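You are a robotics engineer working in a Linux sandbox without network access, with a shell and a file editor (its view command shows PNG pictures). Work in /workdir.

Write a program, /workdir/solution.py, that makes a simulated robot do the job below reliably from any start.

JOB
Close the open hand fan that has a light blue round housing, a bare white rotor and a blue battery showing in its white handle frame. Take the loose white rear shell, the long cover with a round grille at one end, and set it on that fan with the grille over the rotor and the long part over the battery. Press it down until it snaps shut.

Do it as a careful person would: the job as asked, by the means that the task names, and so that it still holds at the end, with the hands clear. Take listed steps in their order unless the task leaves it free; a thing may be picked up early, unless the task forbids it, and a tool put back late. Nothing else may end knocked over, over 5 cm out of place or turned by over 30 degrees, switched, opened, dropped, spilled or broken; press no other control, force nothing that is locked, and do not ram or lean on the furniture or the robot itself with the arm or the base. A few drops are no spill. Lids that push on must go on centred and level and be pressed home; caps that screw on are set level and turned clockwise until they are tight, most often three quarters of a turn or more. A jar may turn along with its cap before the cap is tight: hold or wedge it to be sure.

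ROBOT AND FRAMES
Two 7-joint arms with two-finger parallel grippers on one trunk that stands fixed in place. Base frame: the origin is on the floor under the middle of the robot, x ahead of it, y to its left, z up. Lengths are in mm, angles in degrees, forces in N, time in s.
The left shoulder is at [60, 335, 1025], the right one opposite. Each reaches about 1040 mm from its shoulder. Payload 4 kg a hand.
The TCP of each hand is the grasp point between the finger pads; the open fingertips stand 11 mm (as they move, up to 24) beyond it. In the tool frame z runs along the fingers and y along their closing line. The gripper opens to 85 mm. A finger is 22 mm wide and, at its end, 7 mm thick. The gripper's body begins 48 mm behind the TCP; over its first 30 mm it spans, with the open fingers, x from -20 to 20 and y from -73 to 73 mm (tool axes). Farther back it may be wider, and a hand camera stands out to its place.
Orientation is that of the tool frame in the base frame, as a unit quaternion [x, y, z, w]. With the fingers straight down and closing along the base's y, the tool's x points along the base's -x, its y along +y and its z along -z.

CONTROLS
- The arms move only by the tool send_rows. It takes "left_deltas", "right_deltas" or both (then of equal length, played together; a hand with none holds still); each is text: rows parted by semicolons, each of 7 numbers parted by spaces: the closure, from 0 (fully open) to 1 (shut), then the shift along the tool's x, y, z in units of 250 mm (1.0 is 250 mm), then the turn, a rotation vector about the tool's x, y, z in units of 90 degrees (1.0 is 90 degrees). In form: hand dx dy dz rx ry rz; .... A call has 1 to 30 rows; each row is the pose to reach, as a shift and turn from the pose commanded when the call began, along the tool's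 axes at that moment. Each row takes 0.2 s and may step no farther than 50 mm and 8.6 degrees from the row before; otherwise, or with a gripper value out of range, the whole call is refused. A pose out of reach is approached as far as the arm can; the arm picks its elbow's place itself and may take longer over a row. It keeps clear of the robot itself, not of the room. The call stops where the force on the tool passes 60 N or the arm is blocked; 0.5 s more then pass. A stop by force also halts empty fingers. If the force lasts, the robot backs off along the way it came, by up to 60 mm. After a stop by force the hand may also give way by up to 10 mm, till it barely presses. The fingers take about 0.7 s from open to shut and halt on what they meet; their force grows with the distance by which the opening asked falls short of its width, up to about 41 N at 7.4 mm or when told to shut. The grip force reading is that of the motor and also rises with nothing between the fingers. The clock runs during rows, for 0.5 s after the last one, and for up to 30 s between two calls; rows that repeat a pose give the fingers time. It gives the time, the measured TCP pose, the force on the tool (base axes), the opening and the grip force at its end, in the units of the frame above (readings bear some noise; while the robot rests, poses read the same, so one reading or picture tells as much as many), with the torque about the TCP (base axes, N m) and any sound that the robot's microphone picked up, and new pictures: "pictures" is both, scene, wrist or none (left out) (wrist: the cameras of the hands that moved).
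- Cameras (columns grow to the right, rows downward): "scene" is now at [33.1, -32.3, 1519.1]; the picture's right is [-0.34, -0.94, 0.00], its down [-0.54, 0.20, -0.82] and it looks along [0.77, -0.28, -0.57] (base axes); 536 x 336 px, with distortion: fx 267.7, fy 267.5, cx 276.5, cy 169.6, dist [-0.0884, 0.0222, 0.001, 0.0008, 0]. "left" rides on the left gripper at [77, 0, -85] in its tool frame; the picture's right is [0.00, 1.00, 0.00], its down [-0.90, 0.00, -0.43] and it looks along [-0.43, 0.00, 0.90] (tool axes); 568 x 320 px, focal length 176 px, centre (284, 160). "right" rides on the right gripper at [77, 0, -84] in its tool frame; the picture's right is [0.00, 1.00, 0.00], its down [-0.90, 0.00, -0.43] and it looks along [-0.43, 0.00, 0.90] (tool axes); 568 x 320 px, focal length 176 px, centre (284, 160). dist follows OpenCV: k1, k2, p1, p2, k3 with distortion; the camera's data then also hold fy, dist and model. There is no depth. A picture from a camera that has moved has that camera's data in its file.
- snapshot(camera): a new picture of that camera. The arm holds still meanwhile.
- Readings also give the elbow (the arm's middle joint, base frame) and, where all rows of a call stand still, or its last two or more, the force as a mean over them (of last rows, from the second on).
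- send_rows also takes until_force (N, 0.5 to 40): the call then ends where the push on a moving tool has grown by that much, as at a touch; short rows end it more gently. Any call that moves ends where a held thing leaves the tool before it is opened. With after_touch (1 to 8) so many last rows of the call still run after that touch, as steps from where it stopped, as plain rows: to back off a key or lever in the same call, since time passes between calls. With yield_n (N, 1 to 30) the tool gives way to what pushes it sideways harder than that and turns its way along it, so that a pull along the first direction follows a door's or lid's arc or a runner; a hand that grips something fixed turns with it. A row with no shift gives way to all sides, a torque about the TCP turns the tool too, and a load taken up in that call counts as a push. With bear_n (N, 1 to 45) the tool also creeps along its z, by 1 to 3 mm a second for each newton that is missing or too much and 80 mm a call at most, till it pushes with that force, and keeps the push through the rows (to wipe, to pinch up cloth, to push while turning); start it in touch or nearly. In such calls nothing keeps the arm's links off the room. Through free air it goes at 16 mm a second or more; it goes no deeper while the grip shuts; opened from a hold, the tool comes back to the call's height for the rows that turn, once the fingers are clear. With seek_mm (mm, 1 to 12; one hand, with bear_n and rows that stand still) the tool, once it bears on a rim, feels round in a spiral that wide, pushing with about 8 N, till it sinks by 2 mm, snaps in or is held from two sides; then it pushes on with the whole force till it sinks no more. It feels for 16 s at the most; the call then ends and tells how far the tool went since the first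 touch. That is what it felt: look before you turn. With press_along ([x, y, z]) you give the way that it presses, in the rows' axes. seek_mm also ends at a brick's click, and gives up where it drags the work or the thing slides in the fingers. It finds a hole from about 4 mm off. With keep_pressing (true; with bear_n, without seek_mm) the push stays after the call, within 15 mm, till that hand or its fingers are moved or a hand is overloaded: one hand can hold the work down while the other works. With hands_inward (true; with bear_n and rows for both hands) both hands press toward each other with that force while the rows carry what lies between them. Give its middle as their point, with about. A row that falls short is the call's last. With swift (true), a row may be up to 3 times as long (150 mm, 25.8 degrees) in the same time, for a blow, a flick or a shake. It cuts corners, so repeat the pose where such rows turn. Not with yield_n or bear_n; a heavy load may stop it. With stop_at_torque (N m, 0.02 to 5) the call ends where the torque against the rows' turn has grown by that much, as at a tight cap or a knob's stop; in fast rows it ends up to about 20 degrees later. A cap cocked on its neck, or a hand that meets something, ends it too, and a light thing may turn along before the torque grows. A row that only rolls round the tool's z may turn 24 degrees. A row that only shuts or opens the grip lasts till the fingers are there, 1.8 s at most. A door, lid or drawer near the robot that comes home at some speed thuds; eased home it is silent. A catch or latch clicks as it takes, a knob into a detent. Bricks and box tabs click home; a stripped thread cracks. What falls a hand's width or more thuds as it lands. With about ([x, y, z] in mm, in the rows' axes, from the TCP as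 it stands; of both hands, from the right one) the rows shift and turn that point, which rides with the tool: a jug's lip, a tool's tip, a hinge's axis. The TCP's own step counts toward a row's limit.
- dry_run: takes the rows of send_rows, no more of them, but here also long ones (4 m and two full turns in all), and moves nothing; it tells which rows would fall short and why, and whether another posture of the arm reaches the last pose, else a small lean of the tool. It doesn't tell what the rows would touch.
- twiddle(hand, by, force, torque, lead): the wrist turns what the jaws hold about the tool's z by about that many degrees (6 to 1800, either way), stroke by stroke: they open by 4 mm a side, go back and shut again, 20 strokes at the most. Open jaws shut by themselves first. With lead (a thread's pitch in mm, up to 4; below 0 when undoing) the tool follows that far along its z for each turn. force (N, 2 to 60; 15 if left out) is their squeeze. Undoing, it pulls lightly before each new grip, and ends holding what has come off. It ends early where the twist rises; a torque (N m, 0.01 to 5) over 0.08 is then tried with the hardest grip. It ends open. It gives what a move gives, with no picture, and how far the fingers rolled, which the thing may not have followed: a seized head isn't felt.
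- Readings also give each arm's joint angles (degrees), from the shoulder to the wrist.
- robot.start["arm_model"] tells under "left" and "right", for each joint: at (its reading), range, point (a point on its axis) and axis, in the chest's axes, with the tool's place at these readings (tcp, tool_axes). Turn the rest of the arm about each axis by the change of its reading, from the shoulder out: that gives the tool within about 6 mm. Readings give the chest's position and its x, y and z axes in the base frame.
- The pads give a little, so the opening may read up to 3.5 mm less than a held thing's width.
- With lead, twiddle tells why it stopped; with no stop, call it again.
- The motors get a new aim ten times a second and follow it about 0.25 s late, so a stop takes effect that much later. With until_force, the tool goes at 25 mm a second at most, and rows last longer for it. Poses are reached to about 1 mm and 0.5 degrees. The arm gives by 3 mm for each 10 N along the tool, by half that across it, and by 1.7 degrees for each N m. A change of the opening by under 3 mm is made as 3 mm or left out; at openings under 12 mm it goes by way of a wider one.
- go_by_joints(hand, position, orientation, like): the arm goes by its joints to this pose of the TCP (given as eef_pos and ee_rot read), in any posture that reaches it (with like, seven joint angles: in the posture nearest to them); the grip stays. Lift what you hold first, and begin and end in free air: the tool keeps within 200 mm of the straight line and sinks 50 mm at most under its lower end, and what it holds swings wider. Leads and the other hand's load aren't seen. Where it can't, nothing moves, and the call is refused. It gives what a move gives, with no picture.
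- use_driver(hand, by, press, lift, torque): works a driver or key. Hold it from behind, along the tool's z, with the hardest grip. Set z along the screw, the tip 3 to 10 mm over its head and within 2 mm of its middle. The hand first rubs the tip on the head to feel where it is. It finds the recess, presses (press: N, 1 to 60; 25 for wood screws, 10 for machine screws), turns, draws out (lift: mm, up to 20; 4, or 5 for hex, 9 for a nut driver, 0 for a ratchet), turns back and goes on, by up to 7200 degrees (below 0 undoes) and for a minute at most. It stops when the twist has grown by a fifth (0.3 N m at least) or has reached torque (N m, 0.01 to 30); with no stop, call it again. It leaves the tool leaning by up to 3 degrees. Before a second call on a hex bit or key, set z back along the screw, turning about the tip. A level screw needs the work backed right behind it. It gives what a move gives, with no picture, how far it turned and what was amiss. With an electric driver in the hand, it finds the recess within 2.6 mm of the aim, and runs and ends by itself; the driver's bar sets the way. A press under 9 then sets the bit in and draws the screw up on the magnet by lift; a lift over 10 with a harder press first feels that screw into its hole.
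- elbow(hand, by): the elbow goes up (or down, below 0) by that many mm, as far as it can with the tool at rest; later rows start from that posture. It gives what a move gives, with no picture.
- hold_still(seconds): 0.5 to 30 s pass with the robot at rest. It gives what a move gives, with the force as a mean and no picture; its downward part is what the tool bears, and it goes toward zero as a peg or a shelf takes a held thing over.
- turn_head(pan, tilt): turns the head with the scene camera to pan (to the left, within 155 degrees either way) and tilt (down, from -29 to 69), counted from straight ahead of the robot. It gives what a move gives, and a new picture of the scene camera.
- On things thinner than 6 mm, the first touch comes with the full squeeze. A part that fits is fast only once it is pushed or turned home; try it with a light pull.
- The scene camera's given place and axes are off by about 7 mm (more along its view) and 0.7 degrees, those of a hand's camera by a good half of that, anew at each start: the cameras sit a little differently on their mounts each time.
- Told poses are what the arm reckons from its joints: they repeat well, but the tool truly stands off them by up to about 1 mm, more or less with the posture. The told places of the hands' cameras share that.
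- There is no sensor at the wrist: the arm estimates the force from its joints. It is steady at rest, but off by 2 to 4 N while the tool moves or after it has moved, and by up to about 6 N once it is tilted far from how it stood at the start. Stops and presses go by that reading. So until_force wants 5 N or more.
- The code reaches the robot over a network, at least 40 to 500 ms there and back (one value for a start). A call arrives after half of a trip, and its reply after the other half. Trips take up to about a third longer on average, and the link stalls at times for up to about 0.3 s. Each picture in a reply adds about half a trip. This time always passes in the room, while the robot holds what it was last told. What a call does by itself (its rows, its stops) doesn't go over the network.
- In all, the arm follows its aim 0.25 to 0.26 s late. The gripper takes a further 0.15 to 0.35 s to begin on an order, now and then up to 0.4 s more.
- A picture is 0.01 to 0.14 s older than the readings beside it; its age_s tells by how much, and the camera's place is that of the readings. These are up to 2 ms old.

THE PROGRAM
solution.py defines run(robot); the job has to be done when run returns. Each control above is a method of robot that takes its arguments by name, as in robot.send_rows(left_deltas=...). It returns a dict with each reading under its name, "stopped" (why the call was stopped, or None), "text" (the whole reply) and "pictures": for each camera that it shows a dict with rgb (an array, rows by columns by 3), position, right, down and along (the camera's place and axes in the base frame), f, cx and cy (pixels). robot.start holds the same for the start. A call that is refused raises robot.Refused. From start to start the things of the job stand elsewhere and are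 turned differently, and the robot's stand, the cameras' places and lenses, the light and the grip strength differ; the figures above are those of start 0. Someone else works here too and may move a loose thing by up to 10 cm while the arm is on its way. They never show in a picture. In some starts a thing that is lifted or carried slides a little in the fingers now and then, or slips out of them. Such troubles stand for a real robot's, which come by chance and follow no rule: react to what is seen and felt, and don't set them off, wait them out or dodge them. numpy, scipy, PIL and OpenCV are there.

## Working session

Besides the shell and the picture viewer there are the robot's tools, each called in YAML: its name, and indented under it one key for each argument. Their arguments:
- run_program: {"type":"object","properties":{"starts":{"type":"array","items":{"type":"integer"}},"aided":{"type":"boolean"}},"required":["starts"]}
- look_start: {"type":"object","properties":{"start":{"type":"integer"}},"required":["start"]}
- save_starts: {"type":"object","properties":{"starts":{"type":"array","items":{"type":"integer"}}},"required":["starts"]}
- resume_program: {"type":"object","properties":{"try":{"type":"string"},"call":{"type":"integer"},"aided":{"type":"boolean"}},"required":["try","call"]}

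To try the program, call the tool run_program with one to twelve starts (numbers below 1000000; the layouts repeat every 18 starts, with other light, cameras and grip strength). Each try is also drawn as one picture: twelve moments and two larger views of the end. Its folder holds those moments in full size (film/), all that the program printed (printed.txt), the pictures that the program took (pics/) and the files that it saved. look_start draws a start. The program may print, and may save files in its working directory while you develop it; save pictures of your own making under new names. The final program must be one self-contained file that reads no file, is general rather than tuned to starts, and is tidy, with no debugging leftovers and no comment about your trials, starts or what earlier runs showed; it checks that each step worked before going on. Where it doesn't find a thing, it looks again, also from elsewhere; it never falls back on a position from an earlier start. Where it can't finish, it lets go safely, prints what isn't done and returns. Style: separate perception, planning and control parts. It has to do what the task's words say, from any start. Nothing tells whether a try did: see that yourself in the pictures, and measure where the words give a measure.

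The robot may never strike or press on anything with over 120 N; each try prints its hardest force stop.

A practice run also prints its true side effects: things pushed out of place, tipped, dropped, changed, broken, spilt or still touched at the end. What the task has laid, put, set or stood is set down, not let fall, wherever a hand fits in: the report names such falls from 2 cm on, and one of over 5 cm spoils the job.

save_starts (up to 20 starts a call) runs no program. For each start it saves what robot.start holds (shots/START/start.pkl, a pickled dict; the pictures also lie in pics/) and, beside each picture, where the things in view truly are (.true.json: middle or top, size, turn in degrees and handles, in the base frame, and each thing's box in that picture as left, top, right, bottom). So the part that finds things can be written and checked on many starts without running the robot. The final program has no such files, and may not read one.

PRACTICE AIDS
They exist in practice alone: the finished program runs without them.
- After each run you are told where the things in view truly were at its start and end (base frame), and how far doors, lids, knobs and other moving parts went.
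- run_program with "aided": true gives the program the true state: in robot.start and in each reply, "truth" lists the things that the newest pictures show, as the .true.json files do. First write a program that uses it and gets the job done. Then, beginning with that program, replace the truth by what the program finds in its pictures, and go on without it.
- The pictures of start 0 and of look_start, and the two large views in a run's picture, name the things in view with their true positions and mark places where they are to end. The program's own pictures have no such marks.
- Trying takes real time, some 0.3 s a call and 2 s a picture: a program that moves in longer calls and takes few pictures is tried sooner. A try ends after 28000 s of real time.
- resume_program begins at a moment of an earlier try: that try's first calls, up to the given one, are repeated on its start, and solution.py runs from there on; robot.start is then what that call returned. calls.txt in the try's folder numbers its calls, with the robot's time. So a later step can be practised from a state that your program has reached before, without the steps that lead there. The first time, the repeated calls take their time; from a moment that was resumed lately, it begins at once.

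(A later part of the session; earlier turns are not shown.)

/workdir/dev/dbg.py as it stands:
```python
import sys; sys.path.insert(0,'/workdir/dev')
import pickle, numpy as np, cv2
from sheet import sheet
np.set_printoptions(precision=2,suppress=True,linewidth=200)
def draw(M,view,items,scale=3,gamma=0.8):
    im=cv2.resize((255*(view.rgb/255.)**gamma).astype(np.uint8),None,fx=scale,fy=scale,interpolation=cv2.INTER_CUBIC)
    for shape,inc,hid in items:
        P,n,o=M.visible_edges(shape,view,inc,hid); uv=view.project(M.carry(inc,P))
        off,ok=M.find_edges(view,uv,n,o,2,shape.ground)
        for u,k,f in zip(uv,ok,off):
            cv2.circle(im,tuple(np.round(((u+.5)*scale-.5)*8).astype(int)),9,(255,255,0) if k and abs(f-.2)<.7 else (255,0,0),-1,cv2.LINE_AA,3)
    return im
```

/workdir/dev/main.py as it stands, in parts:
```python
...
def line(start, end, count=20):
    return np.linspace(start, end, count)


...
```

```bash
cd /workdir && cat dev/rp.py; for d in runs/036_start1* runs/039_start1*; do echo "$d calls=$(wc -l < $d/calls.txt) snapshots=$(grep -c snapshot $d/calls.txt) same=$(cmp -s $d/solution.py solution.py && echo y || echo n) $(cat $d/printed.txt | tr '\n' '|')"; done
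```

```text
# replays the fits of a clean run from its saved pictures
import sys,json,glob
from dbg import *
import main as M
from main import *
np.set_printoptions(precision=1,suppress=True,linewidth=200)
d=glob.glob(f'/workdir/runs/{sys.argv[1]}*')[0]+'/pics/'; side=sys.argv[2]
log,pics=pickle.load(open(glob.glob(f'/workdir/runs/{sys.argv[3]}*')[0]+'/log.pkl','rb'))
ref=[e for e in log if e['side']==side]
def pose_of(p): return frame(p['position'],Rotation.from_matrix(np.column_stack([p['right'],p['down'],p['along']])))
told=inverse(pose_of(ref[0]['pic']))@ref[0]['tool']
class Cam: tool_in_camera=ref[-1]['cal']
def view(n,op):
    p=json.load(open(d+f'{n}_{side}.json')); p['rgb']=cv2.imread(d+f'{n}_{side}.png')[...,::-1]
    v=View(Cam,p,pose_of(p)@told,op); v.rgb=p['rgb']; return v
held=[e['held'] for e in ref if e['held'] is not None][0]; fan=[e['fan'] for e in ref if e['held'] is not None][0]
ims=[]
for n,kind in [('020',''),('023',''),('026','h0'),('028','h1'),('030',''),('034','e'),('037','h0'),('040','h1'),('042',''),('046','e'),('049','h0'),('051','h1'),('054',''),('058','e')][1:]:
    v=view(n,float(sys.argv[4])); f=fit_in_hand(v,held); ch=to_twist(inverse(v.tool@held)@f.pose); held=inverse(v.tool)@f.pose; s=''
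    if kind=='h0': sights=[]
    if kind[:1]=='h':
        sights.append(v.sight(SHELL.moved(f.pose).solids)); g=follow_up(FAN,fan,sights,(3,3,.2,.1,.1,3)); s=f'fan {to_twist(inverse(fan)@g.pose)} {g.support:.2f}'; fan=g.pose
    print(n,kind,round(f.support,2),'change',ch,'rel',to_twist(inverse(fan)@f.pose),s)
    if kind=='e': ims.append(draw(M,v,[(SHELL_IN_HAND,v.to_camera@f.pose,v.sight()[2])],2.4)[144:672,360:1008])
cv2.imwrite('a.png',np.hstack(ims)[...,::-1])
runs/036_start100 calls=49 snapshots=14 same=y The shell has snapped shut on the fan.|
runs/036_start101 calls=68 snapshots=22 same=y The shell has snapped shut on the fan.|
runs/036_start102 calls=48 snapshots=14 same=y The shell has snapped shut on the fan.|
runs/036_start103 calls=50 snapshots=14 same=y The shell has snapped shut on the fan.|
runs/036_start104 calls=49 snapshots=14 same=y The shell has snapped shut on the fan.|
runs/036_start105 calls=48 snapshots=14 same=y The shell has snapped shut on the fan.|
runs/036_start106 calls=48 snapshots=14 same=y The shell has snapped shut on the fan.|
runs/036_start107 calls=49 snapshots=14 same=y The shell has snapped shut on the fan.|
runs/036_start108 calls=48 snapshots=14 same=y The shell has snapped shut on the fan.|
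runs/036_start109 calls=48 snapshots=14 same=y The shell has snapped shut on the fan.|
runs/036_start110 calls=48 snapshots=14 same=y The shell has snapped shut on the fan.|
runs/036_start111 calls=49 snapshots=14 same=y The shell has snapped shut on the fan.|
runs/039_start124 calls=49 snapshots=14 same=y The shell has snapped shut on the fan.|
runs/039_start125 calls=48 snapshots=14 same=y The shell has snapped shut on the fan.|
runs/039_start126 calls=49 snapshots=14 same=y The shell has snapped shut on the fan.|
runs/039_start127 calls=48 snapshots=14 same=y The shell has snapped shut on the fan.|
runs/039_start128 calls=48 snapshots=14 same=y The shell has snapped shut on the fan.|
runs/039_start129 calls=51 snapshots=14 same=y The shell has snapped shut on the fan.|
runs/039_start130 calls=49 snapshots=14 same=y The shell has snapped shut on the fan.|
runs/039_start131 calls=50 snapshots=14 same=y The shell has snapped shut on the fan.|
runs/039_start132 calls=48 snapshots=14 same=y The shell has snapped shut on the fan.|
runs/039_start133 calls=50 snapshots=14 same=y The shell has snapped shut on the fan.|
runs/039_start134 calls=49 snapshots=14 same=y The shell has snapped shut on the fan.|
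runs/039_start135 calls=60 snapshots=18 same=y The shell has snapped shut on the fan.|
```

```bash
cd /workdir && ls runs/039_start135/pics | grep png | tr '\n' ' ' && python3 - <<'E'
import cv2, glob, numpy as np
fs=sorted(glob.glob('runs/039_start135/pics/*_left.png'))
ims=[]
for f in fs[-11:-2]:
    im=cv2.imread(f)[40:300,140:430].copy()
    for x in range(0,290,48): cv2.line(im,(x,0),(x,6),(0,255,255),1)
    cv2.putText(im,f.split('/')[-1][:3],(4,22),0,0.6,(0,255,255),2)
    ims.append(cv2.resize(im,None,fx=1.4,fy=1.4))
cv2.imwrite('dev/held135.png',np.vstack([np.hstack(ims[i:i+3]) for i in (0,3,6)]))
E
```

```text
000_left.png 000_right.png 000_scene.png 003_left.png 004_right.png 010_left.png 012_left.png 016_left.png 018_left.png 021_left.png 024_left.png 027_left.png 030_left.png 032_left.png 036_left.png 039_left.png 042_left.png 044_left.png 048_left.png 053_left.png 055_left.png 
```

View /workdir/dev/held135.png

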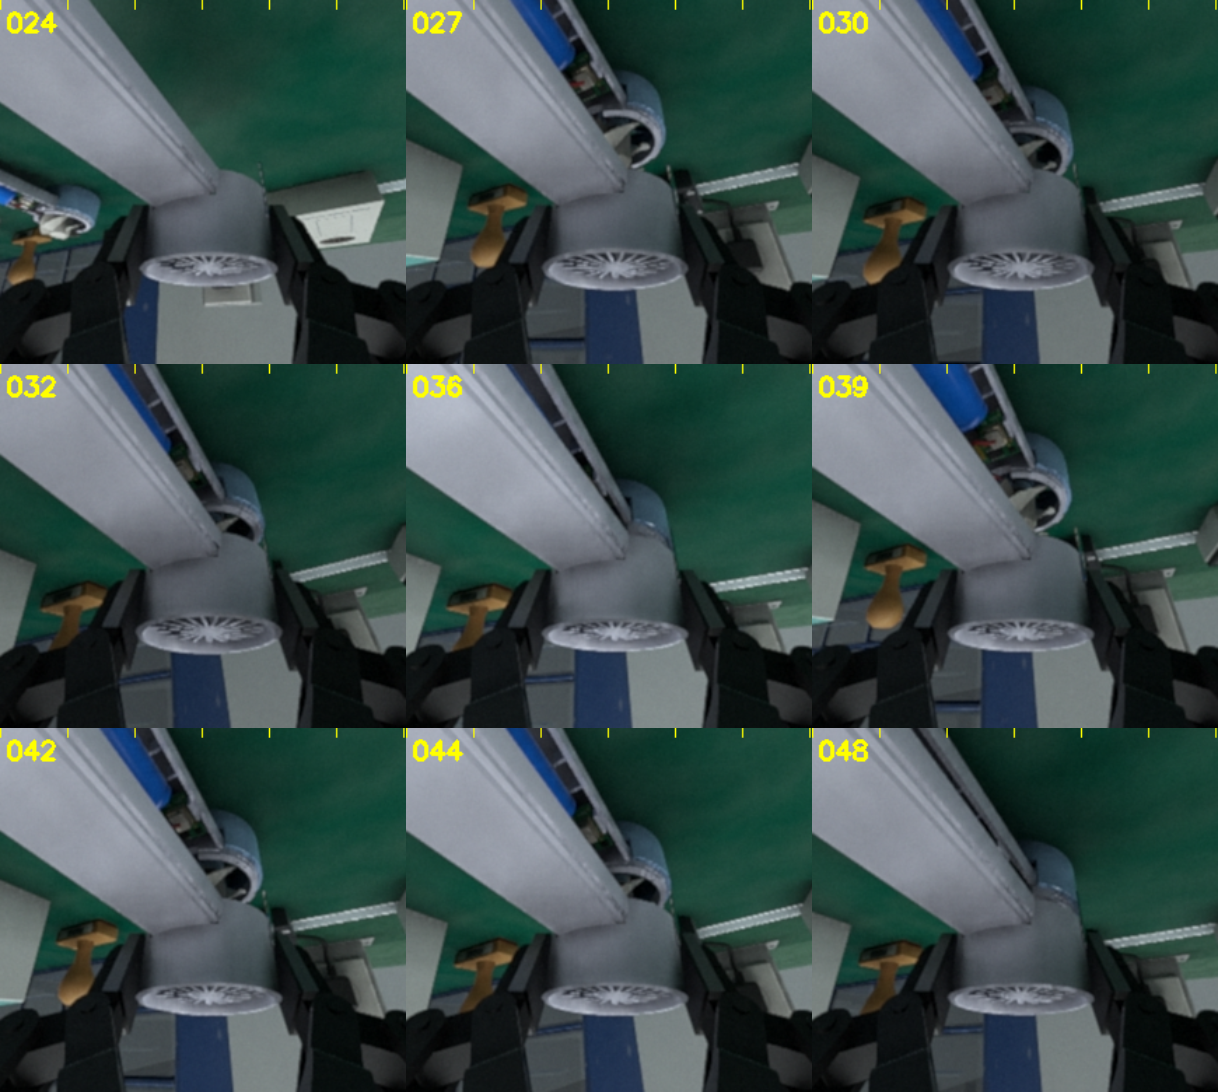

